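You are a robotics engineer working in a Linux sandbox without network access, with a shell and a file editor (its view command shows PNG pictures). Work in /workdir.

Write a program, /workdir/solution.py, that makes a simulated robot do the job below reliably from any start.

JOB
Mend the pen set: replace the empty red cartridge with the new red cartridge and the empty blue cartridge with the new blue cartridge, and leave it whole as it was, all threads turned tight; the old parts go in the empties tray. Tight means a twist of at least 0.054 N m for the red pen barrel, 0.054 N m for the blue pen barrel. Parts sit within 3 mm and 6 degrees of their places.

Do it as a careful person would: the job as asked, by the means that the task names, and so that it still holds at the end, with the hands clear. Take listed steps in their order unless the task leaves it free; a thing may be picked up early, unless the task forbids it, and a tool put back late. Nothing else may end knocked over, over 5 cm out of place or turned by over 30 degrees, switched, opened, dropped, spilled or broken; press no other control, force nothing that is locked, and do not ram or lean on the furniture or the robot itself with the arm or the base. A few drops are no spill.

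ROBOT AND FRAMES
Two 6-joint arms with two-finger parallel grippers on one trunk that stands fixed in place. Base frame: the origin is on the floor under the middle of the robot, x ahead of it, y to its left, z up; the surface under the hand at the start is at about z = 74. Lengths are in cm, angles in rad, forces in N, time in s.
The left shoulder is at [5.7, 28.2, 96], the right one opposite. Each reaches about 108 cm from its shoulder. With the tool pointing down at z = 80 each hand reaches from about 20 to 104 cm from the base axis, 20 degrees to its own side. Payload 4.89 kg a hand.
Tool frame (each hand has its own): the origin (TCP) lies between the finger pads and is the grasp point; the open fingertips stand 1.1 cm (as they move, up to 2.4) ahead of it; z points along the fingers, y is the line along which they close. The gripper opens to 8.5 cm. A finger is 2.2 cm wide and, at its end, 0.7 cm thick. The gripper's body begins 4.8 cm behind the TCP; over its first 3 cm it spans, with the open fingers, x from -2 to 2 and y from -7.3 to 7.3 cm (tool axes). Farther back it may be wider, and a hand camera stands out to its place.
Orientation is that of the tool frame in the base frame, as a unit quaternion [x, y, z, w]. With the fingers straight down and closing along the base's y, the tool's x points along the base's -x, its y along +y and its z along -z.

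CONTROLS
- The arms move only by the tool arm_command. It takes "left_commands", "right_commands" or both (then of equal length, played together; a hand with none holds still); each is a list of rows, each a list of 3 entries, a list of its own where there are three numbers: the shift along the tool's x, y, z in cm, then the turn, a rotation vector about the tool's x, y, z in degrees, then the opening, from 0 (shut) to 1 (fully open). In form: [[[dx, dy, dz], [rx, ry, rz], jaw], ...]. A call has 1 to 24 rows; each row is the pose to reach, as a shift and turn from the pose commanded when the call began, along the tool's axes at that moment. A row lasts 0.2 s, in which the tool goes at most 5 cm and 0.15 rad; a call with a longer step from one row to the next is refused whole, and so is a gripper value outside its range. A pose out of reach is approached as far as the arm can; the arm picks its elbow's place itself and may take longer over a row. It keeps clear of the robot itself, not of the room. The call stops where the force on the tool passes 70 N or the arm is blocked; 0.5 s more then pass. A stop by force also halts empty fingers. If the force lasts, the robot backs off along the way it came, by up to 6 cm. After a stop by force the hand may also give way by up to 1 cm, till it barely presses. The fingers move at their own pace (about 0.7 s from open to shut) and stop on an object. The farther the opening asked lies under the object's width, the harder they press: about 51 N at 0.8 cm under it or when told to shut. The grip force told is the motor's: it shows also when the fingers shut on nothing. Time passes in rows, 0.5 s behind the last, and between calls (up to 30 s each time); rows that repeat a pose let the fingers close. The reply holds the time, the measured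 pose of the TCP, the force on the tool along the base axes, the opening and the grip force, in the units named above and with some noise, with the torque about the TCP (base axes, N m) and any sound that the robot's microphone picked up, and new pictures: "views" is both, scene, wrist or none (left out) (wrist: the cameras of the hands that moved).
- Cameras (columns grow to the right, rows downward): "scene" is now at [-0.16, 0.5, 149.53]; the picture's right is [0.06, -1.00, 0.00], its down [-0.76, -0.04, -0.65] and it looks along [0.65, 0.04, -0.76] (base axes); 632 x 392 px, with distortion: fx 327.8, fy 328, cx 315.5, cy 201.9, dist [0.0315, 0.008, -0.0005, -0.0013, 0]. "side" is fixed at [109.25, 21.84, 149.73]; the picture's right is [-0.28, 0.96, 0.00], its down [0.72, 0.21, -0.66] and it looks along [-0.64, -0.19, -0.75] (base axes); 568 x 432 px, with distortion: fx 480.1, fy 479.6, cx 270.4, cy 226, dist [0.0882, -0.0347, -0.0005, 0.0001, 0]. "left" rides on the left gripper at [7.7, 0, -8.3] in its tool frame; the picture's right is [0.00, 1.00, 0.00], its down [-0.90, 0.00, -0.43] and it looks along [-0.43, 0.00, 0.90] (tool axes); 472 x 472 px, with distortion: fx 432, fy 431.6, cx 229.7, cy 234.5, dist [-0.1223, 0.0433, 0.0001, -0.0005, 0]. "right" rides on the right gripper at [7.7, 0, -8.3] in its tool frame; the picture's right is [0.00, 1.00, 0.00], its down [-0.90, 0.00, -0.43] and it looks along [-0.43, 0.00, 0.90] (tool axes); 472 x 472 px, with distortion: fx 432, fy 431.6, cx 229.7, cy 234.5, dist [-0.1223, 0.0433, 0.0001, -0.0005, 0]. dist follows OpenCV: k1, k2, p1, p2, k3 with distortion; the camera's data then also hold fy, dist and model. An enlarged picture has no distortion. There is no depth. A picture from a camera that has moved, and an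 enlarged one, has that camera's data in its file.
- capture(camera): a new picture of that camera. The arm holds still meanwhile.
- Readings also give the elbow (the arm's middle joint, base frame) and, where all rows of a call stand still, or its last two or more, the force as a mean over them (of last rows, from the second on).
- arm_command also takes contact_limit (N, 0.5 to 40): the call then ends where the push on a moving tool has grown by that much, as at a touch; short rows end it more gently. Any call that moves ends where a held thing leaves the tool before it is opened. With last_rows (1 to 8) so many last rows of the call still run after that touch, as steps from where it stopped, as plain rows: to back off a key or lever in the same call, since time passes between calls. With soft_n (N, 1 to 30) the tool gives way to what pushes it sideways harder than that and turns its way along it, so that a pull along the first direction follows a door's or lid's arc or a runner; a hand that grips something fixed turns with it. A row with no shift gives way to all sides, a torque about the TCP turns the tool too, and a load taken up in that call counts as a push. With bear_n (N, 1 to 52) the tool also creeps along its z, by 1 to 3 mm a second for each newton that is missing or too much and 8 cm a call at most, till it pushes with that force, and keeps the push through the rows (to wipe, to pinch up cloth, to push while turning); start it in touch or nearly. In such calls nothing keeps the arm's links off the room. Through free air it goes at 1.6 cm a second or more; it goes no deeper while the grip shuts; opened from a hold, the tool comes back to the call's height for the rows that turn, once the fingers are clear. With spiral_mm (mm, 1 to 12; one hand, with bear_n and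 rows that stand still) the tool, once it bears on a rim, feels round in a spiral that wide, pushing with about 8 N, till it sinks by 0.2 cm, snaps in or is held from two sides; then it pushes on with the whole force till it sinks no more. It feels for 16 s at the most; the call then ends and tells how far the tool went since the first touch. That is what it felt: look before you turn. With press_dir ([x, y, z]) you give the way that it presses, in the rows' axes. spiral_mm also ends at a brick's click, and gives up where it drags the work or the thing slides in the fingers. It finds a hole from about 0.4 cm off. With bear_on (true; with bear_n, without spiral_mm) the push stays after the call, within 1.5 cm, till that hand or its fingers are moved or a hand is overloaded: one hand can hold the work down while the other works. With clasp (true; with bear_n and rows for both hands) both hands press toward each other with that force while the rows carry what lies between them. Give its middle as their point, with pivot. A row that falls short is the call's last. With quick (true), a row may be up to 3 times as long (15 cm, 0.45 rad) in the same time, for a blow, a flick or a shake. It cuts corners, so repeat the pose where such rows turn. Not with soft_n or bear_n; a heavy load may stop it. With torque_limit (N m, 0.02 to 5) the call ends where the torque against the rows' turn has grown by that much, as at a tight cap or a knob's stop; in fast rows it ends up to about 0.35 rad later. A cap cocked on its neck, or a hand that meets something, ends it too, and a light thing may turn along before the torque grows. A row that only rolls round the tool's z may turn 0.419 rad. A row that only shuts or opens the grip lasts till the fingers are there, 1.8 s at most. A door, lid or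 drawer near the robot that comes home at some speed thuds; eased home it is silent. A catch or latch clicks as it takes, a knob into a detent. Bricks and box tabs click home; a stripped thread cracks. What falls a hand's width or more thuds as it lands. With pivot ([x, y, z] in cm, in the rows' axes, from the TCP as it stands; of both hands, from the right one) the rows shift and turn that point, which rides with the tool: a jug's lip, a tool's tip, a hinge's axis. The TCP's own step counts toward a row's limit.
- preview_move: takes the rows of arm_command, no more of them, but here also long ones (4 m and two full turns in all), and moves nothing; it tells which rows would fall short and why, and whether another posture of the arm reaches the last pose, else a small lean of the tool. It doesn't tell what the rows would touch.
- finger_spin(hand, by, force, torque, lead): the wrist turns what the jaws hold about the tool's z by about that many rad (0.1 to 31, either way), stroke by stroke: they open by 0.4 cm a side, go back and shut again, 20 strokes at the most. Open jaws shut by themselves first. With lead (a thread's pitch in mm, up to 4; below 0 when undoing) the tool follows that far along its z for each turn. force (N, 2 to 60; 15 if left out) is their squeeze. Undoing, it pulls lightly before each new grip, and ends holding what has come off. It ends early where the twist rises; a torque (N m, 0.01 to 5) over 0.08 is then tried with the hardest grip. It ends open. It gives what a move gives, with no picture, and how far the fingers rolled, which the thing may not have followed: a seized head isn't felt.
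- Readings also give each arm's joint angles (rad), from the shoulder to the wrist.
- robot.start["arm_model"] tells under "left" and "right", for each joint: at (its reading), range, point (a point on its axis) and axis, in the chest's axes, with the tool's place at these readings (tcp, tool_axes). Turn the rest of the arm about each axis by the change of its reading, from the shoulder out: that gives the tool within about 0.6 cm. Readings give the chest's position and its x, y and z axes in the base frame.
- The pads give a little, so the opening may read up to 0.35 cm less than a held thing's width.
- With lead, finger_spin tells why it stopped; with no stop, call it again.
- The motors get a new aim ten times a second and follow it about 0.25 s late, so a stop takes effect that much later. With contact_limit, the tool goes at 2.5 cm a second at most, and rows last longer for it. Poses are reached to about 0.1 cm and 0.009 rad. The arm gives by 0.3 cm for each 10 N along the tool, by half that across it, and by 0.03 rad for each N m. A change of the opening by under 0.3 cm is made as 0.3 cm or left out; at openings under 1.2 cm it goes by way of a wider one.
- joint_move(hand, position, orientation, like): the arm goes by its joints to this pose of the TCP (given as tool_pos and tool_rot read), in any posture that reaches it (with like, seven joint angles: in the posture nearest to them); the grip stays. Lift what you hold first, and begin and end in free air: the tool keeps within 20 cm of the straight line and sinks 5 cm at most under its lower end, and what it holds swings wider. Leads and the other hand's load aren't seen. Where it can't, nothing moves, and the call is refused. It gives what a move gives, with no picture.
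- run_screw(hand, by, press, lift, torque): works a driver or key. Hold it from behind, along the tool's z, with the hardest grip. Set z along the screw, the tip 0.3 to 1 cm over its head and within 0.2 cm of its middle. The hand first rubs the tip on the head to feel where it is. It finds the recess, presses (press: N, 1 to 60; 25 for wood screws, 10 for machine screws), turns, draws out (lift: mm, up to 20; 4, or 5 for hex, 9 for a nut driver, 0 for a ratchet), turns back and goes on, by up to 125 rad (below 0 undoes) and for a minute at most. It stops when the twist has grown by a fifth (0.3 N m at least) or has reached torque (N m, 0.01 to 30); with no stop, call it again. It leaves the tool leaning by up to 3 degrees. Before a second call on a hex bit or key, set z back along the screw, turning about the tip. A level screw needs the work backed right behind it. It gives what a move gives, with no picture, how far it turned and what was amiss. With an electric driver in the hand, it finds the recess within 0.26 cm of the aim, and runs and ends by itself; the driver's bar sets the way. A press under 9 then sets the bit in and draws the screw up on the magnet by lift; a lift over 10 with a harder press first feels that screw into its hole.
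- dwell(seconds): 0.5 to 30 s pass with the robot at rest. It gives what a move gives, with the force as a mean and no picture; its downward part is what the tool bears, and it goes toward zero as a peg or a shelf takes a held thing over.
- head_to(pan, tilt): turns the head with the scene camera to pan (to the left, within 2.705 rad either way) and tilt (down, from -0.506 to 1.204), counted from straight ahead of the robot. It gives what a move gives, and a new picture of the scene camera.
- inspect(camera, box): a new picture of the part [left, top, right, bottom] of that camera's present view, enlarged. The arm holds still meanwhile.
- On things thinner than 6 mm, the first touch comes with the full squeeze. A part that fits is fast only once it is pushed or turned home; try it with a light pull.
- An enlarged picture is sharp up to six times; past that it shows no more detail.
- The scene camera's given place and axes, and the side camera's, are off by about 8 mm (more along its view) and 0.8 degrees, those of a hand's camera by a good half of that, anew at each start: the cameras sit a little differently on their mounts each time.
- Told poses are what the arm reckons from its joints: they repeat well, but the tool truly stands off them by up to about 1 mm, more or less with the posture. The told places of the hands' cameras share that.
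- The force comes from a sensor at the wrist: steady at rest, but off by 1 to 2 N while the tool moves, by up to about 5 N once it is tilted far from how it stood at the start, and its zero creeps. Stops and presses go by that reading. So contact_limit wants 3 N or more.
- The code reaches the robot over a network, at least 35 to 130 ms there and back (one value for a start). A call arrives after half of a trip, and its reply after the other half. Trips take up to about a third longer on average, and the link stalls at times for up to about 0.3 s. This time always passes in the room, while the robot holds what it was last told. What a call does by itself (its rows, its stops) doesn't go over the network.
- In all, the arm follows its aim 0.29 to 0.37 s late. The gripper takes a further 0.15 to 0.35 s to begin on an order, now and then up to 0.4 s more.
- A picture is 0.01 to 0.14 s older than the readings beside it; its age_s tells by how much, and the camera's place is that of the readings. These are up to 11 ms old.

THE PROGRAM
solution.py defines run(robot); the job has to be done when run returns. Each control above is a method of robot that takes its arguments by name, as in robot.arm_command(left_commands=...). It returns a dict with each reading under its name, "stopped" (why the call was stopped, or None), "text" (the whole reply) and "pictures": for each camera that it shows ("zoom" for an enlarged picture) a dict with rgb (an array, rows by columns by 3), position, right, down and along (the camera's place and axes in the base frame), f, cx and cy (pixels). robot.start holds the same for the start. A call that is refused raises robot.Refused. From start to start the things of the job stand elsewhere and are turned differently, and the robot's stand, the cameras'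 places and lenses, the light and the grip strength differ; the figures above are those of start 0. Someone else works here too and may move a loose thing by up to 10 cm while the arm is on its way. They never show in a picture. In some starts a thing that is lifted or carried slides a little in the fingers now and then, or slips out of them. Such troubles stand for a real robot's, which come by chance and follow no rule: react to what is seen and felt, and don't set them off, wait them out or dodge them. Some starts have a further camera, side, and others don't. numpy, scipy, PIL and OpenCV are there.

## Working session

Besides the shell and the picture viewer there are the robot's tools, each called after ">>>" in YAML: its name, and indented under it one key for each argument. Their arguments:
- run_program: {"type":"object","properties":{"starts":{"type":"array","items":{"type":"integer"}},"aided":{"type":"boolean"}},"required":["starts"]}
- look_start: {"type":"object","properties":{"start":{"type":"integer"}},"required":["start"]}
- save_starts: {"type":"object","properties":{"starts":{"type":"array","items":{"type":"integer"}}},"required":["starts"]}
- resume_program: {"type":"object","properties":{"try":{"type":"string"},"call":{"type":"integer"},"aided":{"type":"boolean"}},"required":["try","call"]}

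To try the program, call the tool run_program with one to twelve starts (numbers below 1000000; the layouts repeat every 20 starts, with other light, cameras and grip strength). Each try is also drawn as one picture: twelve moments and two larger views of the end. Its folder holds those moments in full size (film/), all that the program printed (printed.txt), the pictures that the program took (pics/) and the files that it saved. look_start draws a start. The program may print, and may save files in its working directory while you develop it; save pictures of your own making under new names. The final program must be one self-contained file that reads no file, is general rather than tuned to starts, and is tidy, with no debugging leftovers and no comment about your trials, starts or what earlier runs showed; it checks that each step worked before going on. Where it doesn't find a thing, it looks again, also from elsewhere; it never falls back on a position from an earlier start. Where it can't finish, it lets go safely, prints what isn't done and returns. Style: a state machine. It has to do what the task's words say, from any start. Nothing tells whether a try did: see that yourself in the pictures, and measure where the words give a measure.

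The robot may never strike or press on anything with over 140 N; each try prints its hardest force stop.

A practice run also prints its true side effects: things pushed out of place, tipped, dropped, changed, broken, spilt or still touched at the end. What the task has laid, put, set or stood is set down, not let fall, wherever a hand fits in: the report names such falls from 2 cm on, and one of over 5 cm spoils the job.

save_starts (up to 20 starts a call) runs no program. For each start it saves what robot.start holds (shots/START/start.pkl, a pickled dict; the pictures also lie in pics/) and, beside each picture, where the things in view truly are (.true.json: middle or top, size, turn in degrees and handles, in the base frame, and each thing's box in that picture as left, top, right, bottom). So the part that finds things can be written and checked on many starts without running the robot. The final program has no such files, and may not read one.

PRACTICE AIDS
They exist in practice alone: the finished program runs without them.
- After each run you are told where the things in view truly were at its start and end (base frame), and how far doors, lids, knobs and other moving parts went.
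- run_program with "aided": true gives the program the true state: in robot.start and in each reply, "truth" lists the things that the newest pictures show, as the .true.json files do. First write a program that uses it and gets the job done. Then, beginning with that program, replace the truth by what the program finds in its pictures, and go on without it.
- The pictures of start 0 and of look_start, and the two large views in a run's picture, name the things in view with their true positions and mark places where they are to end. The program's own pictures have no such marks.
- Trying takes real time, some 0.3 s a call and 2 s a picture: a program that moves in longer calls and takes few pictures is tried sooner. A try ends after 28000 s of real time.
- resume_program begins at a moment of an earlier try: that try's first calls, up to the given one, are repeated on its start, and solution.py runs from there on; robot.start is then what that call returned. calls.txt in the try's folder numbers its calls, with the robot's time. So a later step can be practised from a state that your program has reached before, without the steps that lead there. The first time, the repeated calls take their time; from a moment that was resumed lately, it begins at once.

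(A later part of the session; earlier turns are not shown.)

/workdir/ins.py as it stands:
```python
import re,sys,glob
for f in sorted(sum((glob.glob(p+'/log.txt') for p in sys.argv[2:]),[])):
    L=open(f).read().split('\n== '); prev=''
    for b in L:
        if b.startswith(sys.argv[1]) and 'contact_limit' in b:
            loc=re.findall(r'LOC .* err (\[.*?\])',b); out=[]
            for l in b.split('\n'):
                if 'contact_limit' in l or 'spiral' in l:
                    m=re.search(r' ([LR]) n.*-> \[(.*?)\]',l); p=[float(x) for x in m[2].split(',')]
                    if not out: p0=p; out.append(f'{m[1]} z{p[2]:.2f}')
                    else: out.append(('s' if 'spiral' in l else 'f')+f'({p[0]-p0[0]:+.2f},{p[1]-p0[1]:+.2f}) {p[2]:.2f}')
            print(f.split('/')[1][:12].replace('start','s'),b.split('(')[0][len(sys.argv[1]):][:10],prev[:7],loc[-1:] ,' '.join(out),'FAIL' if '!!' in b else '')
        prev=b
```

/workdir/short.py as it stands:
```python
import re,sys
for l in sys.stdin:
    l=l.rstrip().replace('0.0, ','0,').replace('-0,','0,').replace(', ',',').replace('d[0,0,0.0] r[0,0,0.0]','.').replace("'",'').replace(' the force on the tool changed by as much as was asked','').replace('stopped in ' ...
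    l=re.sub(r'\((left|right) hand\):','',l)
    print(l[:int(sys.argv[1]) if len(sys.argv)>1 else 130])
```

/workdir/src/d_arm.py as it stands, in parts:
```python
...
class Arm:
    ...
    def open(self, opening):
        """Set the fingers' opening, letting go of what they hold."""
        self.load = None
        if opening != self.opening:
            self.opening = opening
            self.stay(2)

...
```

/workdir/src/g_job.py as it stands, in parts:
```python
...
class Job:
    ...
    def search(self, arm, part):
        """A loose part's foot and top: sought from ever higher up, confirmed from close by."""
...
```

```bash
cd /workdir
grep -n -E "^==|!!|DROP|FIND|PLAN" runs/026_start115/log.txt | cut -c1-170 | head -32; n=$(grep -n "DROP new red" runs/026_start115/log.txt | cut -d: -f1); sed -n "$((n-8)),$((n+10))p" runs/026_start115/log.txt | python3 short.py 170
```

```text
1:PLAN {('red barrel', 1): 3.749686167475904, ('new red cartridge', 1): 32.033958017601265, ('red barrel', 2): 9.945643816416966}
2:== SURVEY mat (call 0, t 0, real 0)
4:== CALIBRATE left (call 1, t 0, real 1)
15:== CALIBRATE right (call 10, t 18, real 14)
26:== UNSCREW red barrel (call 19, t 40, real 31)
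57:== PARK red barrel (call 48, t 105, real 110)
58:   DROP red barrel at row 0
61:!! Setback the red barrel slipped from the fingers
62:== RECOVER red barrel (call 50, t 108, real 112)
78:   FIND red barrel reach 15.0 fit 1.67 mid [65.94 11.49 84.61] slope 1 way 108 (1s) TRUE ([65.9, 11.4, 84.5], 0, 64)
97:   FIND red barrel reach 5.0 fit 1.65 mid [65.93 11.49 84.62] slope 0 way 65 (1s) TRUE ([65.9, 11.4, 84.5], 0, 81)
99:== UNSCREW red barrel (call 82, t 154, real 149)
110:!! Setback the barrel does not turn
111:== UNSCREW red barrel (call 91, t 171, real 161)
142:== PARK red barrel (call 120, t 235, real 241)
152:== PULL empty red cartridge (call 128, t 247, real 256)
176:== DISCARD empty red cartridge (call 148, t 283, real 308)
188:== TAKE new red cartridge (call 157, t 305, real 335)
208:== INSERT new red cartridge (call 169, t 329, real 358)
210:   DROP new red cartridge at row 7
213:!! Setback the new red cartridge slipped from the fingers
214:== RECOVER new red cartridge (call 172, t 334, real 364)
230:   FIND new red cartridge reach 15.0 fit 0.60 mid [65.78 12.5  78.79] slope 177 way 130 (1s) TRUE ([175.9, 217.5, 0.4], 90, 186)
249:   FIND new red cartridge reach 5.0 fit 0.64 mid [66.91 11.49 79.28] slope 15 way 180 (1s) TRUE ([175.9, 217.5, 0.4], 90, 203)
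263:   FIND new red cartridge reach 15.0 fit 0.60 mid [65.43 10.8  79.14] slope 169 way -130 (1s) TRUE ([175.9, 217.5, 0.4], 90, 215)
282:   FIND new red cartridge reach 5.0 fit 0.65 mid [65.53 10.65 78.91] slope 9 way 1 (1s) TRUE ([175.9, 217.5, 0.4], 90, 232)
297:   FIND new red cartridge reach 25.0 fit 0.60 mid [66.87 11.19 78.92] slope 168 way -31 (2s) TRUE ([175.9, 217.5, 0.4], 90, 245)
316:   FIND new red cartridge reach 5.0 fit 0.66 mid [65.2  11.01 78.79] slope 22 way 123 (1s) TRUE ([175.9, 217.5, 0.4], 90, 262)
330:   FIND new red cartridge reach 35.0 fit 0.52 mid [61.33  4.39 79.09] slope 175 way 22 (2s) TRUE ([175.9, 217.5, 0.4], 90, 274)
349:   FIND new red cartridge reach 5.0 fit 0.63 mid [61.55  3.41 78.52] slope 157 way -52 (1s) TRUE ([175.9, 217.5, 0.4], 90, 291)
350:!! Setback the new red cartridge was not found
351:== RECOVER new red cartridge (call 291, t 518, real 550)
  #164 t321 R n6 d[0,0,2.8] r[0,0,0.0] {contact_limit: 4.0} -> [66.99,-16.4,79.27] F[-0.9,0.2,-0.6] Tz-0.02 w2.0/0
  #165 t323 R n2 .  -> [66.99,-16.4,79.27] F[-0.68,0.21,-0.44] Tz-0.01 w0.71/45
  #166 t324 R n2 .  -> [66.99,-16.4,79.27] F[-0.65,0.2,-0.47] Tz-0.02 w2.0/0
  #167 t326 R n4 d[0,0,0.0] r[0,0,90.0]  -> [66.98,-16.39,79.27] F[-0.4,0.6,-0.5] Tz-0.01 w2.0/0
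  #168 t327 R n2 .  -> [66.98,-16.39,79.27] F[-0.53,0.59,-0.17] Tz-0.01 w0.71/45
  #169 t329 R n3 d[0,0,-2.5] r[0,0,-0.0]  -> [66.97,-16.38,81.73] F[-0.6,0.8,-1.2] Tz-0.04 w0.71/44
== INSERT new red cartridge (call 169,t 329,real 358)
  #170 t330 R n1 d[0,0,-2.5] r[0,0,0.0]  -> [66.96,-16.38,84.26] F[-0.3,0.2,-0.9] Tz-0.03 w0.71/44
   DROP new red cartridge at row 7
  #171 t332 R n10 d[0.91,27.8,-8.6] r[0,0,0.0]  -> [66.02,11.42,92.83] F[-0.68,0.76,0.05] Tz-0.03 w2.6/0
  #172 t334 R n2 d[0,0,0] r[0,0,0]  -> [66.03,11.41,92.83] F[-0.78,0.25,-0.09] Tz-0.03 w0.0/36 thud,thud,thud,thud
!! Setback the new red cartridge slipped from the fingers
== RECOVER new red cartridge (call 172,t 334,real 364)
  #173 t337 R n11 d[9.88,-39.52,-12.89] r[0,0,0.0]  -> [56.21,-28.07,105.82] F[-0.2,0.8,-0.6] Tz-0.04 w0.0/36
  #174 t339 L n2 .  -> [56.34,49.82,105.88] F[0.21,0.22,-0.52] Tz0.02 w8.51/0
  #175 t342 L n12 d[-7.99,-42.32,13.0] r[0,0,0.0]  -> [64.33,7.5,92.64] F[-0.3,-0.5,-0.5] Tz0.02 w8.51/0
  #176 capture {camera: left}
   LOC pen stand err [ 0.02 -0.  ] yaw -0.2
  #177 t347 L n18 d[-3.42,3.43,0.0] r[0,0,120.0]  -> [67.7,10.96,92.63] F[-0.8,-0.3,-0.2] Tz0.02 w8.51/0
```

```bash
cd /workdir; for s in 104 111 113; do echo "#### $s"; grep -n -E "^== (RECOVER|SET_DOWN|UNSCREW|PULL)|!!|DROP|FIND|CHOICE" runs/026_start$s/log.txt | cut -c1-150; done; python3 ins.py INSERT 'runs/026*' | cut -c1-130
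```

```text
#### 104
26:== UNSCREW red barrel (call 19, t 39, real 27)
67:== PULL empty red cartridge (call 56, t 118, real 125)
72:   CHOICE 0/20 open 0.0 at [65.4 15.8 79.7] yaw 0.19 lean [-0.13  0.69]
92:   DROP empty red cartridge at row 0
95:!! Setback the empty red cartridge slipped from the fingers
96:== RECOVER empty red cartridge (call 78, t 160, real 180)
122:   FIND empty red cartridge reach 15.0 fit 1.71 mid [66.29 15.92 77.41] slope 90 way 94 (2s) TRUE ([66.3, 15.9, 77.4], 90, 101)
141:   FIND empty red cartridge reach 5.0 fit 1.82 mid [66.26 15.89 77.41] slope 90 way 92 (1s) TRUE ([66.3, 15.9, 77.4], 90, 118)
143:   CHOICE 4/310 open 1.7 at [66.3 16.1 79.5] yaw 1.61 lean [-0.  0.]
263:== UNSCREW blue barrel (call 217, t 403, real 463)
294:   DROP blue barrel at row 0
297:!! Setback the blue barrel slipped from the fingers
298:== RECOVER blue barrel (call 247, t 465, real 545)
314:   FIND blue barrel reach 15.0 fit 1.49 mid [68.14  3.37 84.51] slope 0 way 166 (1s) TRUE ([68.2, 3.4, 84.5], 0, 261)
333:   FIND blue barrel reach 5.0 fit 1.54 mid [68.13  3.38 84.52] slope 1 way 108 (1s) TRUE ([68.2, 3.4, 84.5], 0, 278)
335:== UNSCREW blue barrel (call 279, t 512, real 585)
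346:!! Setback the barrel does not turn
347:== UNSCREW blue barrel (call 288, t 530, real 599)
388:== PULL empty blue cartridge (call 325, t 607, real 688)
394:   CHOICE 13/20 open 0.0 at [70.9  0.2 79.7] yaw 0.69 lean [ 0.45 -0.54]
420:   CHOICE 7/20 open 1.7 at [63.5 30.4 79. ] yaw 0.02 lean [-0.55 -0.01]
489:   DROP blue barrel at row 6
492:!! Setback the blue barrel slipped from the fingers
493:== RECOVER blue barrel (call 406, t 755, real 877)
508:   FIND blue barrel reach 15.0 fit 1.48 mid [69.09  8.49 80.69] slope 1 way -143 (1s) TRUE ([69.1, 8.5, 80.6], 0, 419)
527:   FIND blue barrel reach 5.0 fit 1.55 mid [69.08  8.48 80.68] slope 0 way -141 (1s) TRUE ([69.1, 8.5, 80.6], 0, 436)
#### 111
26:== UNSCREW red barrel (call 19, t 40, real 31)
67:== PULL empty red cartridge (call 56, t 121, real 128)
72:   CHOICE 0/20 open 0.0 at [62.3 17.  79.7] yaw 0.19 lean [-0.13  0.69]
98:   CHOICE 2/20 open 1.7 at [61.8 26.  79. ] yaw 3.13 lean [-0.55  0.01]
208:== UNSCREW blue barrel (call 171, t 344, real 409)
249:== PULL empty blue cartridge (call 208, t 420, real 505)
255:   CHOICE 0/20 open 0.0 at [65.4  0.  79.7] yaw 0.13 lean [ 0.09 -0.69]
276:   DROP empty blue cartridge at row 1
279:!! Setback the empty blue cartridge slipped from the fingers
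280:== RECOVER empty blue cartridge (call 232, t 467, real 565)
290:== PULL empty blue cartridge (call 240, t 480, real 576)
295:   CHOICE 0/20 open 0.0 at [65.5  0.1 79.7] yaw 0.13 lean [ 0.09 -0.69]
311:!! Setback the empty blue cartridge is not between the fingers
312:== RECOVER empty blue cartridge (call 257, t 514, real 613)
336:   FIND empty blue cartridge reach 15.0 fit 1.74 mid [74.46  4.15 75.16] slope 90 way -171 (2s) TRUE ([74.5, 4.1, 75.2], 90, 278)
355:   FIND empty blue cartridge reach 5.0 fit 1.88 mid [74.48  4.11 75.16] slope 90 way -169 (1s) TRUE ([74.5, 4.1, 75.2], 90, 295)
357:   CHOICE 4/310 open 1.7 at [74.3  4.1 77.3] yaw -2.96 lean [-0. -0.]
440:   DROP blue barrel at row 1
443:!! Setback the blue barrel slipped from the fingers
444:== RECOVER blue barrel (call 363, t 700, real 808)
466:   FIND blue barrel reach 15.0 fit 1.57 mid [71.71 18.63 75.99] slope 100 way -116 (1s) TRUE ([71.7, 18.6, 76.0], 100, 381)
491:   FIND blue barrel reach 5.0 fit 1.80 mid [71.72 18.63 76.01] slope 100 way -116 (1s) TRUE ([71.7, 18.6, 76.0], 100, 402)
493:   CHOICE 22/310 open 2.5 at [71.5 18.2 78.2] yaw -2.03 lean [-0. -0.]
500:== SET_DOWN blue barrel (call 409, t 774, real 866)
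501:   CHOICE 41/180 open 2.5 at [74.2 15.9 77.6] yaw -1.57 lean [-0.    0.18]
508:== RECOVER blue barrel (call 415, t 787, real 883)
523:   FIND blue barrel reach 15.0 fit 1.51 mid [74.1  15.98 75.58] slope 90 way -90 (1s) TRUE ([74.1, 16.0, 75.6], 90, 428)
542:   FIND blue barrel reach 5.0 fit 1.69 mid [74.09 16.   75.58] slope 90 way -90 (1s) TRUE ([74.1, 16.0, 75.6], 90, 445)
544:   CHOICE 4/310 open 2.5 at [74.1 14.7 77.7] yaw -1.58 lean [-0.  -0.8]
551:== SET_DOWN blue barrel (call 452, t 855, real 937)
552:   CHOICE 5/180 open 2.5 at [74.2 15.9 80.4] yaw -1.57 lean [-0.    0.78]
558:== RECOVER blue barrel (call 457, t 869, real 956)
573:   FIND blue barrel reach 15.0 fit 1.33 mid [74.36 14.02 78.4 ] slope 0 way 100 (1s) TRUE ([74.3, 14.0, 78.4], 0, 470)
590:   FIND blue barrel reach 5.0 fit 1.44 mid [74.4  14.03 78.41] slope 0 way 95 (1s) TRUE ([74.3, 14.0, 78.4], 0, 486)
#### 113
26:== UNSCREW red barrel (call 19, t 40, real 32)
67:== PULL empty red cartridge (call 56, t 118, real 126)
72:   CHOICE 0/20 open 0.0 at [61.3  3.3 79.7] yaw 0.35 lean [-0.24  0.66]
98:   CHOICE 3/20 open 1.7 at [59.5 11.9 79. ] yaw 0.03 lean [0.55 0.01]
125:   DROP new red cartridge at row 5
128:!! Setback the new red cartridge slipped from the fingers
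129:== RECOVER new red cartridge (call 100, t 199, real 233)
144:   FIND new red cartridge reach 15.0 fit 1.73 mid [ 62.75 -10.61  77.41] slope 90 way 92 (1s) TRUE ([62.6, -10.5, 77.4], 90, 113)
163:   FIND new red cartridge reach 5.0 fit 1.90 mid [ 62.75 -10.65  77.41] slope 90 way 92 (1s) TRUE ([62.6, -10.5, 77.4], 90, 130)
165:   CHOICE 190/310 open 1.7 at [ 62.8 -12.3  79.7] yaw 1.61 lean [ 0.01 -0.25]
172:!! Setback the new red cartridge is not between the fingers
173:== RECOVER new red cartridge (call 137, t 255, real 291)
189:   FIND new red cartridge reach 15.0 fit 1.61 mid [ 63.42 -10.61  77.41] slope 90 way 89 (1s) TRUE ([63.3, -10.5, 77.4], 90, 151)
208:   FIND new red cartridge reach 5.0 fit 1.79 mid [ 63.41 -10.61  77.41] slope 90 way 89 (1s) TRUE ([63.3, -10.5, 77.4], 90, 168)
210:   CHOICE 190/310 open 1.7 at [ 63.4 -12.3  79.7] yaw 1.55 lean [-0.01 -0.25]
218:!! Setback the new red cartridge is not between the fingers
219:== RECOVER new red cartridge (call 176, t 319, real 356)
235:   FIND new red cartridge reach 15.0 fit 1.60 mid [ 63.71 -10.51  77.41] slope 90 way 85 (1s) TRUE ([63.6, -10.4, 77.4], 90, 190)
254:   FIND new red cartridge reach 5.0 fit 1.78 mid [ 63.73 -10.52  77.41] slope 90 way 85 (1s) TRUE ([63.6, -10.4, 77.4], 90, 207)
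256:   CHOICE 190/310 open 1.7 at [ 63.6 -12.2  79.7] yaw 1.49 lean [-0.02 -0.25]
264:!! Setback the new red cartridge is not between the fingers
265:== RECOVER new red cartridge (call 215, t 381, real 420)
281:   FIND new red cartridge reach 15.0 fit 1.58 mid [ 63.81 -10.48  77.41] slope 90 way 93 (1s) TRUE ([63.7, -10.4, 77.4], 90, 229)
300:   FIND new red cartridge reach 5.0 fit 1.72 mid [ 63.82 -10.46  77.41] slope 90 way 93 (1s) TRUE ([63.7, -10.4, 77.4], 90, 246)
302:   CHOICE 190/310 open 1.7 at [ 63.9 -12.1  79.7] yaw 1.62 lean [ 0.01 -0.25]
310:!! Setback the new red cartridge is not between the fingers
311:== RECOVER new red cartridge (call 254, t 444, real 486)
327:   FIND new red cartridge reach 15.0 fit 1.58 mid [ 64.1  -10.45  77.41] slope 90 way 103 (1s) TRUE ([63.9, -10.3, 77.4], 90, 268)
346:   FIND new red cartridge reach 5.0 fit 1.73 mid [ 64.08 -10.45  77.41] slope 90 way 103 (1s) TRUE ([63.9, -10.3, 77.4], 90, 285)
348:   CHOICE 190/310 open 1.7 at [ 64.5 -12.1  79.7] yaw 1.80 lean [ 0.06 -0.24]
356:!! Setback the new red cartridge is not between the fingers
357:== RECOVER new red cartridge (call 293, t 513, real 552)
373:   FIND new red cartridge reach 15.0 fit 1.61 mid [ 64.31 -10.35  77.41] slope 90 way 109 (1s) TRUE ([64.1, -10.3, 77.4], 90, 307)
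392:   FIND new red cartridge reach 5.0 fit 1.70 mid [ 64.31 -10.34  77.41] slope 90 way 109 (1s) TRUE ([64.1, -10.3, 77.4], 90, 324)
394:   CHOICE 289/310 open 4.8 at [ 64.2 -10.4  79.6] yaw 0.33 lean [-0.47 -0.16]
402:== SET_DOWN new red cartridge (call 332, t 578, real 614)
403:   CHOICE 0/180 open 4.8 at [ 55.5 -13.9  77.2] yaw 0.00 lean [0. 0.]
410:== RECOVER new red cartridge (call 338, t 592, real 627)
422:   FIND new red cartridge reach 15.0 fit 1.85 mid [ 54.44 -14.07  75.16] slope 90 way 88 (1s) TRUE ([54.3, -14.0, 75.2], 90, 349)
439:   FIND new red cartridge reach 5.0 fit 1.95 mid [ 54.43 -14.11  75.16] slope 90 way 88 (1s) TRUE ([54.3, -14.0, 75.2], 90, 365)
441:   CHOICE 4/310 open 1.7 at [ 54.5 -12.9  77.4] yaw 1.54 lean [0.02 0.8 ]
448:== SET_DOWN new red cartridge (call 372, t 646, real 687)
449:   CHOICE 0/180 open 1.7 at [ 52.3 -14.2  78.3] yaw 0.00 lean [-0.77 -0.  ]
454:== RECOVER new red cartridge (call 376, t 660, real 703)
466:   FIND new red cartridge reach 15.0 fit 1.51 mid [ 54.63 -14.33  76.77] slope 0 way 135 (2s) TRUE ([54.5, -14.3, 76.7], 0, 387)
483:   FIND new red cartridge reach 5.0 fit 1.58 mid [ 54.65 -14.34  76.79] slope 2 way 149 (1s) TRUE ([54.5, -14.3, 76.7], 0, 403)
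576:== UNSCREW blue barrel (call 484, t 853, real 963)
618:== PULL empty blue cartridge (call 522, t 929, real 1070)
624:   CHOICE 0/20 open 0.0 at [ 66.3 -13.2  79.7] yaw 0.13 lean [ 0.09 -0.69]
649:   CHOICE 2/20 open 1.7 at [58.9 11.9 79. ] yaw -3.11 lean [-0.55 -0.02]
026_s100  new red c TAKE ne ['[ 0.02 -0.16]'] R z86.37 f(-0.02,-0.05) 85.20 
026_s100  new blue  TAKE ne ['[ 0.01 -0.15]'] R z86.25 f(-0.04,+0.02) 84.90 
026_s102  new red c TAKE ne ['[-0.12 -0.15]'] R z86.12 f(+0.05,+0.09) 84.87 
026_s102  new blue  TAKE ne ['[-0.08 -0.06]'] R z86.27 f(-0.05,+0.09) 85.03 
026_s103  new red c TAKE ne ['[ 0.15 -0.  ]'] L z86.25 f(+0.02,+0.04) 84.93 
026_s103  new blue  TAKE ne ['[ 0.04 -0.17]'] R z86.17 f(-0.01,+0.06) 85.08 
026_s104  new red c TAKE ne ['[-0.1   0.14]'] R z86.08 f(-0.05,-0.08) 85.03 
026_s104  new blue  TAKE ne ['[0.04 0.07]'] R z86.20 f(-0.01,-0.03) 84.99 
026_s105  new red c RECOVER ['[-0.03 -0.09]'] R z86.24 f(+0.06,-0.01) 85.08 
026_s105  new blue  TAKE ne ['[-0.05 -0.1 ]'] R z86.29 f(+0.04,+0.06) 85.11 
026_s109  new red c RECOVER ['[0.07 0.03]'] R z86.14 f(-0.01,+0.08) 84.98 
026_s109  new blue  TAKE ne ['[ 0.08 -0.02]'] R z86.27 f(-0.07,-0.01) 85.06 
026_s110  new red c TAKE ne ['[-0.11 -0.11]'] R z86.23 f(+0.08,+0.10) 84.87 
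026_s110  new blue  TAKE ne ['[-0.13 -0.1 ]'] R z86.20 f(+0.03,+0.07) 84.95 
026_s111  new red c TAKE ne ['[ 0.1  -0.13]'] R z86.19 f(-0.05,+0.07) 84.85 
026_s111  new blue  TAKE ne ['[ 0.18 -0.17]'] R z86.11 f(-0.07,+0.05) 84.99 
026_s113  new red c RECOVER ['[ 0.19 -0.02]'] R z86.17 f(-0.04,+0.02) 85.08 
026_s113  new blue  TAKE ne ['[ 0.2  -0.01]'] R z86.24 f(+0.01,-0.05) 84.93 
026_s114  new red c TAKE ne ['[0.09 0.08]'] R z86.18 f(-0.02,-0.08) 85.11 
026_s114  new blue  TAKE ne ['[0.13 0.08]'] R z86.26 f(-0.04,-0.09) 84.96 
026_s117  new red c TAKE ne ['[ 0.11 -0.1 ]'] R z86.25 f(-0.06,+0.06) 85.14 
026_s117  new blue  TAKE ne ['[ 0.13 -0.06]'] R z86.30 f(-0.03,+0.05) 85.07 
```

```bash
cd /workdir; sed -n 99,124p runs/026_start115/log.txt | python3 short.py 250; sed -n 342,346p runs/026_start104/log.txt | python3 short.py 250; sed -n 166,172p runs/026_start113/log.txt | python3 short.py 130; grep -h "bear_n': 14" runs/026*/log.txt | sed 's/.*-> //' | cut -c1-60 | awk '{printf "%s ", $3}'; grep -c spiral_mm runs/026*/log.txt | cut -d_ -f2 | tr '\n' ' '
```

```text
== UNSCREW red barrel (call 82,t 154,real 149)
  #83 t159 L n18 d[-3.06,0.07,0.0] r[0,0,120.0]  -> [65.88,11.45,92.87] F[-0.9,0.5,-0.2] Tz0.0 w8.51/0
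  #84 capture {camera: left}
   LOC pen stand err [0.07 0.08] yaw 0.1
  #85 t161 L n2 .  -> [65.88,11.44,92.85] F[-0.92,0.44,-0.26] Tz0.02 w2.83/0
  #86 t162 L n1 d[-0.09,-0.02,1.65] r[0,0,0.0]  -> [66.02,11.45,91.18] F[-0.5,0.8,-0.4] Tz0.01 w2.83/0
  #87 t165 L n12 d[0,0,5.85] r[0,0,0.0] {contact_limit: 4.0} -> [66.0,11.46,85.35] F[-0.3,0.2,0.3] Tz0.03 w2.83/0
  #88 t167 L n8 d[0,0,0.0] r[0,0,182.0]  -> [66.0,11.46,85.34] F[-1.4,0.2,0.1] Tz0.01 w2.83/0
  #89 t169 L n2 .  -> [66.0,11.46,85.35] F[-1.57,0.15,0.32] Tz0.01 w1.52/45
  #90 t170 L n15 d[0,0,-0.09] r[0,0,-332.0] {torque_limit: 0.35} -> [66.01,11.48,85.34] F[-1.4,1.2,-0.5] Tz-0.01 w1.52/45  STOP row 3  the torque grew by the amount asked; the commanded pose is now the measured one
  #91 t171 L n2 .  -> [66.01,11.48,85.34] F[-0.85,0.14,-0.31] Tz0.03 w2.81/0
!! Setback the barrel does not turn
== UNSCREW red barrel (call 91,t 171,real 161)
  #92 t172 L n2 d[0,-0.01,-6.0] r[0,0,-2.0]  -> [66.03,11.49,91.33] F[-1.0,0.3,-0.2] Tz0.0 w2.81/0
  #93 t178 L n24 d[-0.06,-0.02,-1.4] r[0,0,-164.0]  -> [65.96,11.5,92.8] F[-0.6,0.5,-0.6] Tz0.0 w2.81/0
  #94 t179 L n1 d[0,0,-0.06] r[0,0,-7.0]  -> [65.96,11.5,92.8] F[-0.9,0.2,-0.5] Tz0.0 w2.81/0
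  #95 capture {camera: left}
   LOC pen stand err [0.09 0.07] yaw 0.0
  #96 t180 L n1 d[-0.02,-0.01,1.65] r[0,0,0.0]  -> [65.98,11.5,91.18] F[-0.6,0.4,-0.5] Tz0.01 w2.81/0
  #97 t183 L n12 d[0,0,5.85] r[0,0,0.0] {contact_limit: 4.0} -> [66.0,11.48,85.36] F[-0.9,-0.1,-0.4] Tz0.02 w2.81/0
  #98 t185 L n8 d[0,0,0.0] r[0,0,182.0]  -> [66.02,11.45,85.3] F[-1.0,0,-0.2] Tz0.01 w2.81/0
  #99 t187 L n2 .  -> [66.02,11.45,85.31] F[-0.92,0.17,-0.27] Tz0.01 w1.56/45
  #100 t191 L n15 d[0,0,-0.09] r[0,0,-332.0] {torque_limit: 0.35} -> [65.98,11.48,85.38] F[-0.5,0,-0.2] Tz0.0 w1.56/45
  #101 t192 L n2 .  -> [65.98,11.47,85.39] F[-0.51,0.1,-0.12] Tz0.0 w2.83/0
  #102 t196 L n15 d[0,0,0.0] r[0,0,332.0]  -> [65.94,11.46,85.41] F[-0.7,0,-0.1] Tz0.0 w2.83/0
  #103 t198 L n2 .  -> [65.95,11.45,85.42] F[-0.5,-0.02,-0.06] Tz0.0 w1.56/45
  #285 t525 L n9 d[0,0,0.0] r[0,0,188.0]  -> [68.13,3.33,85.27] F[0,-0.2,0.3] Tz0.02 w2.84/0
  #286 t527 L n2 .  -> [68.17,3.39,85.31] F[0.39,1.6,0.58] Tz0.0 w1.48/45
  #287 t528 L n15 d[0,0,-0.09] r[0,0,-332.0] {torque_limit: 0.35} -> [68.13,3.39,85.3] F[-1.1,-0.1,0.5] Tz-0.06 w1.52/44  STOP row 3  the torque grew by the amount asked; the commanded pose is now the measured one
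  #288 t530 L n2 .  -> [68.23,3.41,85.29] F[-0.59,0.26,0.27] Tz0.0 w2.8/0
!! Setback the barrel does not turn
  #132 t246 R n2 .  -> [64.26,-13.18,92.91] F[-0.48,0.1,0.28] Tz0.0 w1.73/0
  #133 t248 R n7 d[-1.49,0.8,10.71] r[3.0,-14.0,28.0]  -> [62.83,-12.4,82.17] F[1.1,0.2,0.8] Tz0.04 w1.73/0
  #134 t250 R n9 d[0.66,0,2.58] r[0,0,-0.0] {contact_limit: 4.0} -> [62.8,-12.39,79.61] F[1.3,0.3,1.7] Tz0.05 w1.77/0  STOP row 9 
  #135 t251 R n1 d[-0.03,0,-0.12] r[0,0,0.0]  -> [62.79,-12.4,79.73] F[1.1,-0.1,0.8] Tz0.03 w1.73/0
  #136 t253 R n2 .  -> [62.86,-12.44,79.98] F[1.35,-0.32,3.9] Tz0.04 w0.0/41
  #137 t255 R n2 .  -> [62.88,-12.45,80.01] F[1.17,0.01,0.66] Tz0.03 w1.68/0
!! Setback the new red cartridge is not between the fingers
84.7] 84.48] 84.4] 84.55] 84.51] 84.57] 84.59] 84.6] 84.66] 84.71] 84.6] 84.55] 84.37] 84.54] 84.47] 84.41] 84.68] 84.49] 84.77] 84.47] 84.71] 84.68] start100/log.txt:2 start102/log.txt:0 start103/log.txt:1 start104/log.txt:0 start105/log.txt:0 start109/log.txt:1 start110/log.txt:2 start111/log.txt:1 start113/log.txt:1 start114/log.txt:1 start115/log.txt:0 start117/log.txt:0 
```

```bash
cd /workdir; cat > tight.py <<'E'
import re,sys,glob
for f in sorted(sum((glob.glob(p+'/log.txt') for p in sys.argv[1:]),[])):
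    for b in open(f).read().split('\n== '):
        if b.startswith('TIGHTEN'):
            L=[l for l in b.split('\n') if ' n' in l and '->' in l]
            tz=[float(re.search(r'Tz(-?[\d.]+)',l)[1]) for l in L]
            small=[(i,t) for i,(l,t) in enumerate(zip(L,tz)) if re.search(r', 5\.0\]',l)]
            turn=sum(float(re.search(r'r\[.*?, .*?, (.*?)\]',l)[1]) for l in L if 'torque_limit' in l)
            print(f.split('/')[1][4:],b[8:11],len(L),'calls; strokes',b.count('torque_limit'),'steps',[t for _,t in small],'z',re.search(r'-> \[.*?, .*?, (.*?)\]',L[-1])[1],'FAIL' if '!!' in b else '')
E
python3 tight.py 'runs/026*' | cut -c1-170; grep -h "snap" runs/026*/log.txt | grep -o "F\[[^]]*\]" | awk -F, '{printf "%d ", $3}'; grep -h "^== END" runs/026*/log.txt
```

```text
start100 red 25 calls; strokes 4 steps [0.08, 0.1, 0.07, 0.06, 0.15] z 85.07 
start100 blu 36 calls; strokes 5 steps [-0.01, -0.02, 0.0, 0.0, -0.01, 0.02, 0.03, 0.02, 0.07, 0.07, 0.19] z 105.86 
start102 red 28 calls; strokes 4 steps [0.04, 0.06, 0.07, 0.06, 0.08, 0.1, 0.11, 0.12] z 85.04 
start102 blu 31 calls; strokes 4 steps [0.06, 0.06, 0.05, 0.11, 0.12, 0.24] z 105.84 
start103 red 26 calls; strokes 4 steps [0.07, 0.05, 0.06, 0.09, 0.1, 0.18] z 85.07 
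start103 blu 30 calls; strokes 4 steps [0.07, 0.0, 0.09, 0.1, 0.11, 0.17] z 105.79 
start104 red 28 calls; strokes 4 steps [0.02, 0.06, 0.05, 0.09, 0.07, 0.05, 0.09, 0.12] z 85.04 
start104 blu 27 calls; strokes 4 steps [0.05, 0.1, 0.09, 0.17] z 105.84 
start105 red 30 calls; strokes 4 steps [0.05, 0.05, 0.08, 0.06, 0.07, 0.19] z 85.02 
start105 blu 39 calls; strokes 5 steps [0.03, 0.02, 0.0, 0.0, 0.02, 0.01, 0.02, 0.03, 0.09, 0.15, 0.23] z 105.86 
start109 red 39 calls; strokes 5 steps [0.0, 0.02, 0.01, 0.02, 0.01, 0.0, 0.01, 0.01, 0.0, 0.06, 0.08, -0.01, 0.04, 0.2] z 84.94 
start109 blu 30 calls; strokes 4 steps [0.06, 0.05, 0.04, 0.08, 0.17] z 105.8 
start110 red 34 calls; strokes 4 steps [0.02, 0.02, 0.02, 0.02, 0.02, 0.01, 0.01, 0.01, 0.09, 0.15, 0.18] z 84.88 
start110 blu 31 calls; strokes 4 steps [0.08, 0.03, 0.1, 0.15, 0.16, 0.14, 0.12, 0.1] z 105.81 
start111 red 32 calls; strokes 5 steps [0.0, 0.0, 0.0, 0.01, -0.02, 0.01, 0.01, 0.0, 0.07, 0.11, 0.18] z 85.03 
start111 blu 45 calls; strokes 6 steps [0.03, 0.03, 0.04, 0.02, 0.04, 0.03, 0.02, 0.02, 0.02, 0.02, 0.02, 0.03, 0.03, 0.03, 0.02, 0.02, 0.1, 0.08, 0.1, 0.19] z 105.78 
start113 red 28 calls; strokes 4 steps [0.07, 0.06, 0.07, 0.1, 0.16] z 85.0 
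start113 blu 30 calls; strokes 4 steps [0.07, 0.04, 0.11, 0.1, 0.19] z 105.69 
start114 red 23 calls; strokes 4 steps [0.07, 0.08, 0.21] z 85.02 
start114 blu 29 calls; strokes 4 steps [0.09, 0.04, 0.13, 0.19] z 105.74 
start117 red 28 calls; strokes 4 steps [0.05, 0.09, 0.09, 0.08, 0.16, 0.16, 0.15, 0.1] z 85.05 
start117 blu 28 calls; strokes 4 steps [0.0, 0.06, 0.09, 0.15, 0.17] z 105.78 
20 15 17 14 19 19 27 24 26 29 16 21 12 20 15 15 42 20 41 15 29 37 == END call 497 t 894 real 1069
== END call 489 t 912 real 1053
== END call 445 t 828 real 1024
== END call 477 t 884 real 1031
== END call 794 t 1394 real 1530
== END call 619 t 1120 real 1279
== END call 417 t 810 real 1033
== END call 548 t 1042 real 1203
== END call 638 t 1160 real 1378
== END call 524 t 954 real 1129
== END call 1347 t 2152 real 2192
== END call 373 t 688 real 844
```

```bash
cd /workdir; for s in 113 114 117; do awk '/^== INSERT/{f=1} /^== (RECOVER|TAKE)/{f=0} f' runs/026_start$s/log.txt | grep -E "LOC|contact_limit|bear_n| n4 d\[-?0.0, -?0.0, 0\.[0-9]+\]|==" | python3 short.py 125 | sed 's/r\[[^]]*\]//; s/Tz.*w/w/; s/STOP.*//' ; done | grep -v -E "^== INSERT.*199" | head -80
```

```text
== INSERT new red cartridge (call 97,t 194,real 227)
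== INSERT new red cartridge (call 412,t 718,real 767)
   LOC pen stand err [ 0.19 -0.02] yaw -0.7
  #416 t725 R n14 d[0,0,6.6]  {contact_limit: 4.0} -> [62.98,-0.89,86.17] F[0.2,-0.3,0.2] w0.71/51
  #417 t727 R n14 d[0,0,2.7]  {contact_limit: 4.0} -> [62.94,-0.87,85.08] F[-0.3,-0.4,-0.3] w0.71/50  
  #418 t729 R n8 . {bear_n: 14.0} -> [62.96,-0.88,84.68] F[-2.49,-1.69,11.15] w0.71/51
== PRESS new red cartridge (call 419,t 732,real 789)
   LOC pen stand err [ 0.18 -0.03] yaw 0.3
  #426 t740 R n12 d[0,0,2.2]  {contact_limit: 4.0} -> [63.0,-0.89,86.83] F[0.6,0,0.8] w 8 ; 
  #427 t741 R n4 d[0,0,0.3]   -> [63.01,-0.88,86.82] F[-0.37,-0.37,6.32] w0.0/41
  #428 t743 R n4 d[0,0,0.3]   -> [63.05,-0.83,86.78] F[-0.3,-0.44,12.06] w0.0/40
  #429 t744 R n4 d[0,0,0.3]   -> [63.13,-0.86,86.76] F[-1.1,-0.29,17.68] w0.0/40
  #430 t746 R n4 d[0,0,0.3]   -> [63.16,-0.89,86.73] F[-0.82,-0.33,21.41] w0.0/41
  #431 t748 R n4 d[0,0,0.3]   -> [63.11,-0.88,86.63] F[-2.32,-0.8,27.11] w0.0/40
  #432 t749 R n4 d[0,0,0.3]   -> [63.12,-0.87,86.62] F[-3.35,-1.5,32.43] w0.0/41
  #433 t750 R n4 d[0,0,0.3]   -> [63.14,-0.83,86.6] F[-4.53,-1.71,38.33] w0.0/41
  #434 t752 R n4 d[0,0,0.3]   -> [63.14,-0.77,86.59] F[-5.88,-2.09,44.35] w0.0/41
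  #435 t754 R n4 d[0,0,0.3]   -> [63.13,-0.79,86.18] F[-6.65,-2.68,42.93] w0.0/41 snap
== INSERT new blue cartridge (call 566,t 1019,real 1173)
   LOC pen stand err [ 0.2  -0.01] yaw 0.2
  #571 t1026 R n14 d[0,0,6.6]  {contact_limit: 4.0} -> [65.91,-8.79,86.24] F[0.1,-0.2,0.4] w0.71/50
  #572 t1028 R n14 d[0,0,2.7]  {contact_limit: 4.0} -> [65.92,-8.84,84.93] F[-0.1,-0.6,0.4] w0.71/51  
  #573 t1031 R n8 . {bear_n: 14.0} -> [65.91,-8.85,84.49] F[-2.45,-1.63,11.2] w0.71/51
== PRESS new blue cartridge (call 574,t 1033,real 1192)
   LOC pen stand err [ 0.18 -0.05] yaw 0.1
  #581 t1042 R n12 d[0,0,2.2]  {contact_limit: 4.0} -> [65.92,-8.95,86.75] F[0.3,0,1.2] w 9 
  #582 t1043 R n4 d[0,0,0.3]   -> [65.93,-8.94,86.73] F[-0.83,-0.39,6.75] w0.0/41
  #583 t1044 R n4 d[0,0,0.3]   -> [65.96,-8.91,86.72] F[-1.31,-0.35,12.71] w0.0/41
  #584 t1046 R n4 d[0,0,0.3]   -> [65.93,-8.91,86.6] F[-0.74,0.12,17.27] w0.0/41
  #585 t1048 R n4 d[0,0,0.3]   -> [65.92,-8.94,86.32] F[-2.55,-0.75,20.87] w0.0/41 snap
== INSERT new red cartridge (call 142,t 266,real 298)
   LOC pen stand err [0.09 0.08] yaw -0.3
  #147 t274 R n14 d[0,0,6.6]  {contact_limit: 4.0} -> [66.23,0.17,86.18] F[-0.2,-0.6,0.1] w0.73/49
  #148 t276 R n14 d[0,0,2.7]  {contact_limit: 4.0} -> [66.21,0.09,85.11] F[-0.3,-1.1,0.9] w0.73/48  
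  #149 t278 R n8 . {bear_n: 14.0} -> [66.22,0.1,84.77] F[-2.58,-3.32,11.06] w0.73/49
== PRESS new red cartridge (call 150,t 280,real 320)
   LOC pen stand err [-0.11  0.07] yaw -0.1
  #159 t296 L n12 d[0,0,2.2]  {contact_limit: 4.0} -> [65.95,0,86.81] F[0.6,0.9,0.7] w 8 ; t
  #160 t298 L n4 d[0,0,0.3]   -> [65.96,-0.01,86.8] F[-0.12,1.38,5.93] w0.0/39
  #161 t299 L n4 d[0,0,0.3]   -> [66.04,-0.06,86.78] F[-0.21,1.15,11.83] w0.0/39
  #162 t301 L n4 d[0,0,0.3]   -> [66.07,-0.03,86.75] F[-0.03,1.03,16.88] w0.0/39
  #163 t302 L n4 d[0,0,0.3]   -> [66.08,-0.09,86.73] F[-1.47,2.05,21.66] w0.0/39
  #164 t304 L n4 d[0,0,0.3]   -> [66.03,-0.07,86.65] F[-1.25,1.42,25.81] w0.0/39
  #165 t305 L n4 d[0,0,0.3]   -> [66.06,-0.08,86.64] F[-3.73,2.05,31.57] w0.0/39
  #166 t307 L n4 d[0,0,0.3]   -> [66.05,-0.1,86.62] F[-3.19,1.98,36.81] w0.0/39
  #167 t308 L n4 d[0,0,0.3]   -> [66.05,-0.15,86.61] F[-4.3,2.35,42.59] w0.0/39
  #168 t310 L n4 d[0,0,0.3]   -> [66.03,-0.11,86.17] F[-6.05,3.04,41.49] w0.0/38 snap
== INSERT new blue cartridge (call 411,t 758,real 865)
   LOC pen stand err [0.13 0.08] yaw -0.5
  #417 t766 R n14 d[0,0,6.6]  {contact_limit: 4.0} -> [68.0,-7.99,86.26] F[-0.4,0,1.0] w0.73/48
  #418 t768 R n14 d[0,0,2.7]  {contact_limit: 4.0} -> [67.96,-8.08,84.96] F[-0.3,-1.0,-0.2] w0.73/49  
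  #419 t770 R n8 . {bear_n: 14.0} -> [67.98,-8.06,84.47] F[-3.11,-4.14,10.76] w0.73/49
== PRESS new blue cartridge (call 420,t 772,real 886)
   LOC pen stand err [0.13 0.12] yaw -0.5
  #427 t781 R n12 d[0,0,2.2]  {contact_limit: 4.0} -> [68.0,-8.04,86.67] F[-0.3,0,1.8] w 9 ;
  #428 t782 R n4 d[0,0,0.3]   -> [68.0,-8.04,86.66] F[-1.39,-0.46,6.97] w0.0/39
  #429 t784 R n4 d[0,0,0.3]   -> [68.04,-7.97,86.61] F[-1.16,-0.16,12.62] w0.0/39
  #430 t786 R n4 d[0,0,0.3]   -> [68.02,-7.94,86.56] F[-1.87,-0.7,17.62] w0.0/39
  #431 t787 R n4 d[0,0,0.3]   -> [67.96,-8.0,86.2] F[-1.58,-0.3,15.84] w0.0/39 snap
== INSERT new red cartridge (call 146,t 266,real 295)
   LOC pen stand err [ 0.11 -0.1 ] yaw -0.1
  #153 t276 R n14 d[0,0,6.6]  {contact_limit: 4.0} -> [64.62,8.89,86.25] F[-0.1,-0.1,0.1] w0.71/48
  #154 t279 R n14 d[0,0,2.7]  {contact_limit: 4.0} -> [64.56,8.95,85.14] F[0.6,0,0.1] w 8 ; 
  #155 t281 R n8 . {bear_n: 14.0} -> [64.56,8.95,84.71] F[-3.26,0.1,11.16] w0.71/48
== PRESS new red cartridge (call 156,t 283,real 315)
   LOC pen stand err [0.   0.04] yaw -0.2
  #165 t298 L n12 d[0,0,2.2]  {contact_limit: 4.0} -> [64.4,8.93,86.83] F[0,0.2,1.4] w 8 ; t
  #166 t299 L n4 d[0,0,0.3]   -> [64.42,8.92,86.81] F[-0.71,0.45,6.59] w0.0/39
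  #167 t301 L n4 d[0,0,0.3]   -> [64.53,8.88,86.77] F[-0.52,0.21,12.43] w0.0/40
  #168 t302 L n4 d[0,0,0.3]   -> [64.56,8.9,86.72] F[-0.39,-0.09,17.62] w0.0/39
  #169 t304 L n4 d[0,0,0.3]   -> [64.54,8.88,86.63] F[-0.18,0.04,21.21] w0.0/39
  #170 t305 L n4 d[0,0,0.3]   -> [64.58,8.86,86.56] F[-0.44,0.34,25.92] w0.0/39
  #171 t307 L n4 d[0,0,0.3]   -> [64.57,8.8,86.54] F[-1.84,0.45,32.46] w0.0/39
  #172 t308 L n4 d[0,0,0.3]   -> [64.62,8.84,86.1] F[-2.14,0.44,29.71] w0.0/39 snap
== INSERT new blue cartridge (call 298,t 552,real 655)
   LOC pen stand err [ 0.13 -0.06] yaw 0.0
  #303 t559 R n14 d[0,0,6.6]  {contact_limit: 4.0} -> [62.86,0.74,86.3] F[0.4,-0.5,0.9] w0.71/49
  #304 t561 R n14 d[0,0,2.7]  {contact_limit: 4.0} -> [62.83,0.79,85.07] F[0.2,-0.3,0.2] w 9
  #305 t564 R n8 . {bear_n: 14.0} -> [62.84,0.78,84.68] F[-2.1,0.71,11.09] w0.71/48
== PRESS new blue cartridge (call 306,t 566,real 677)
```

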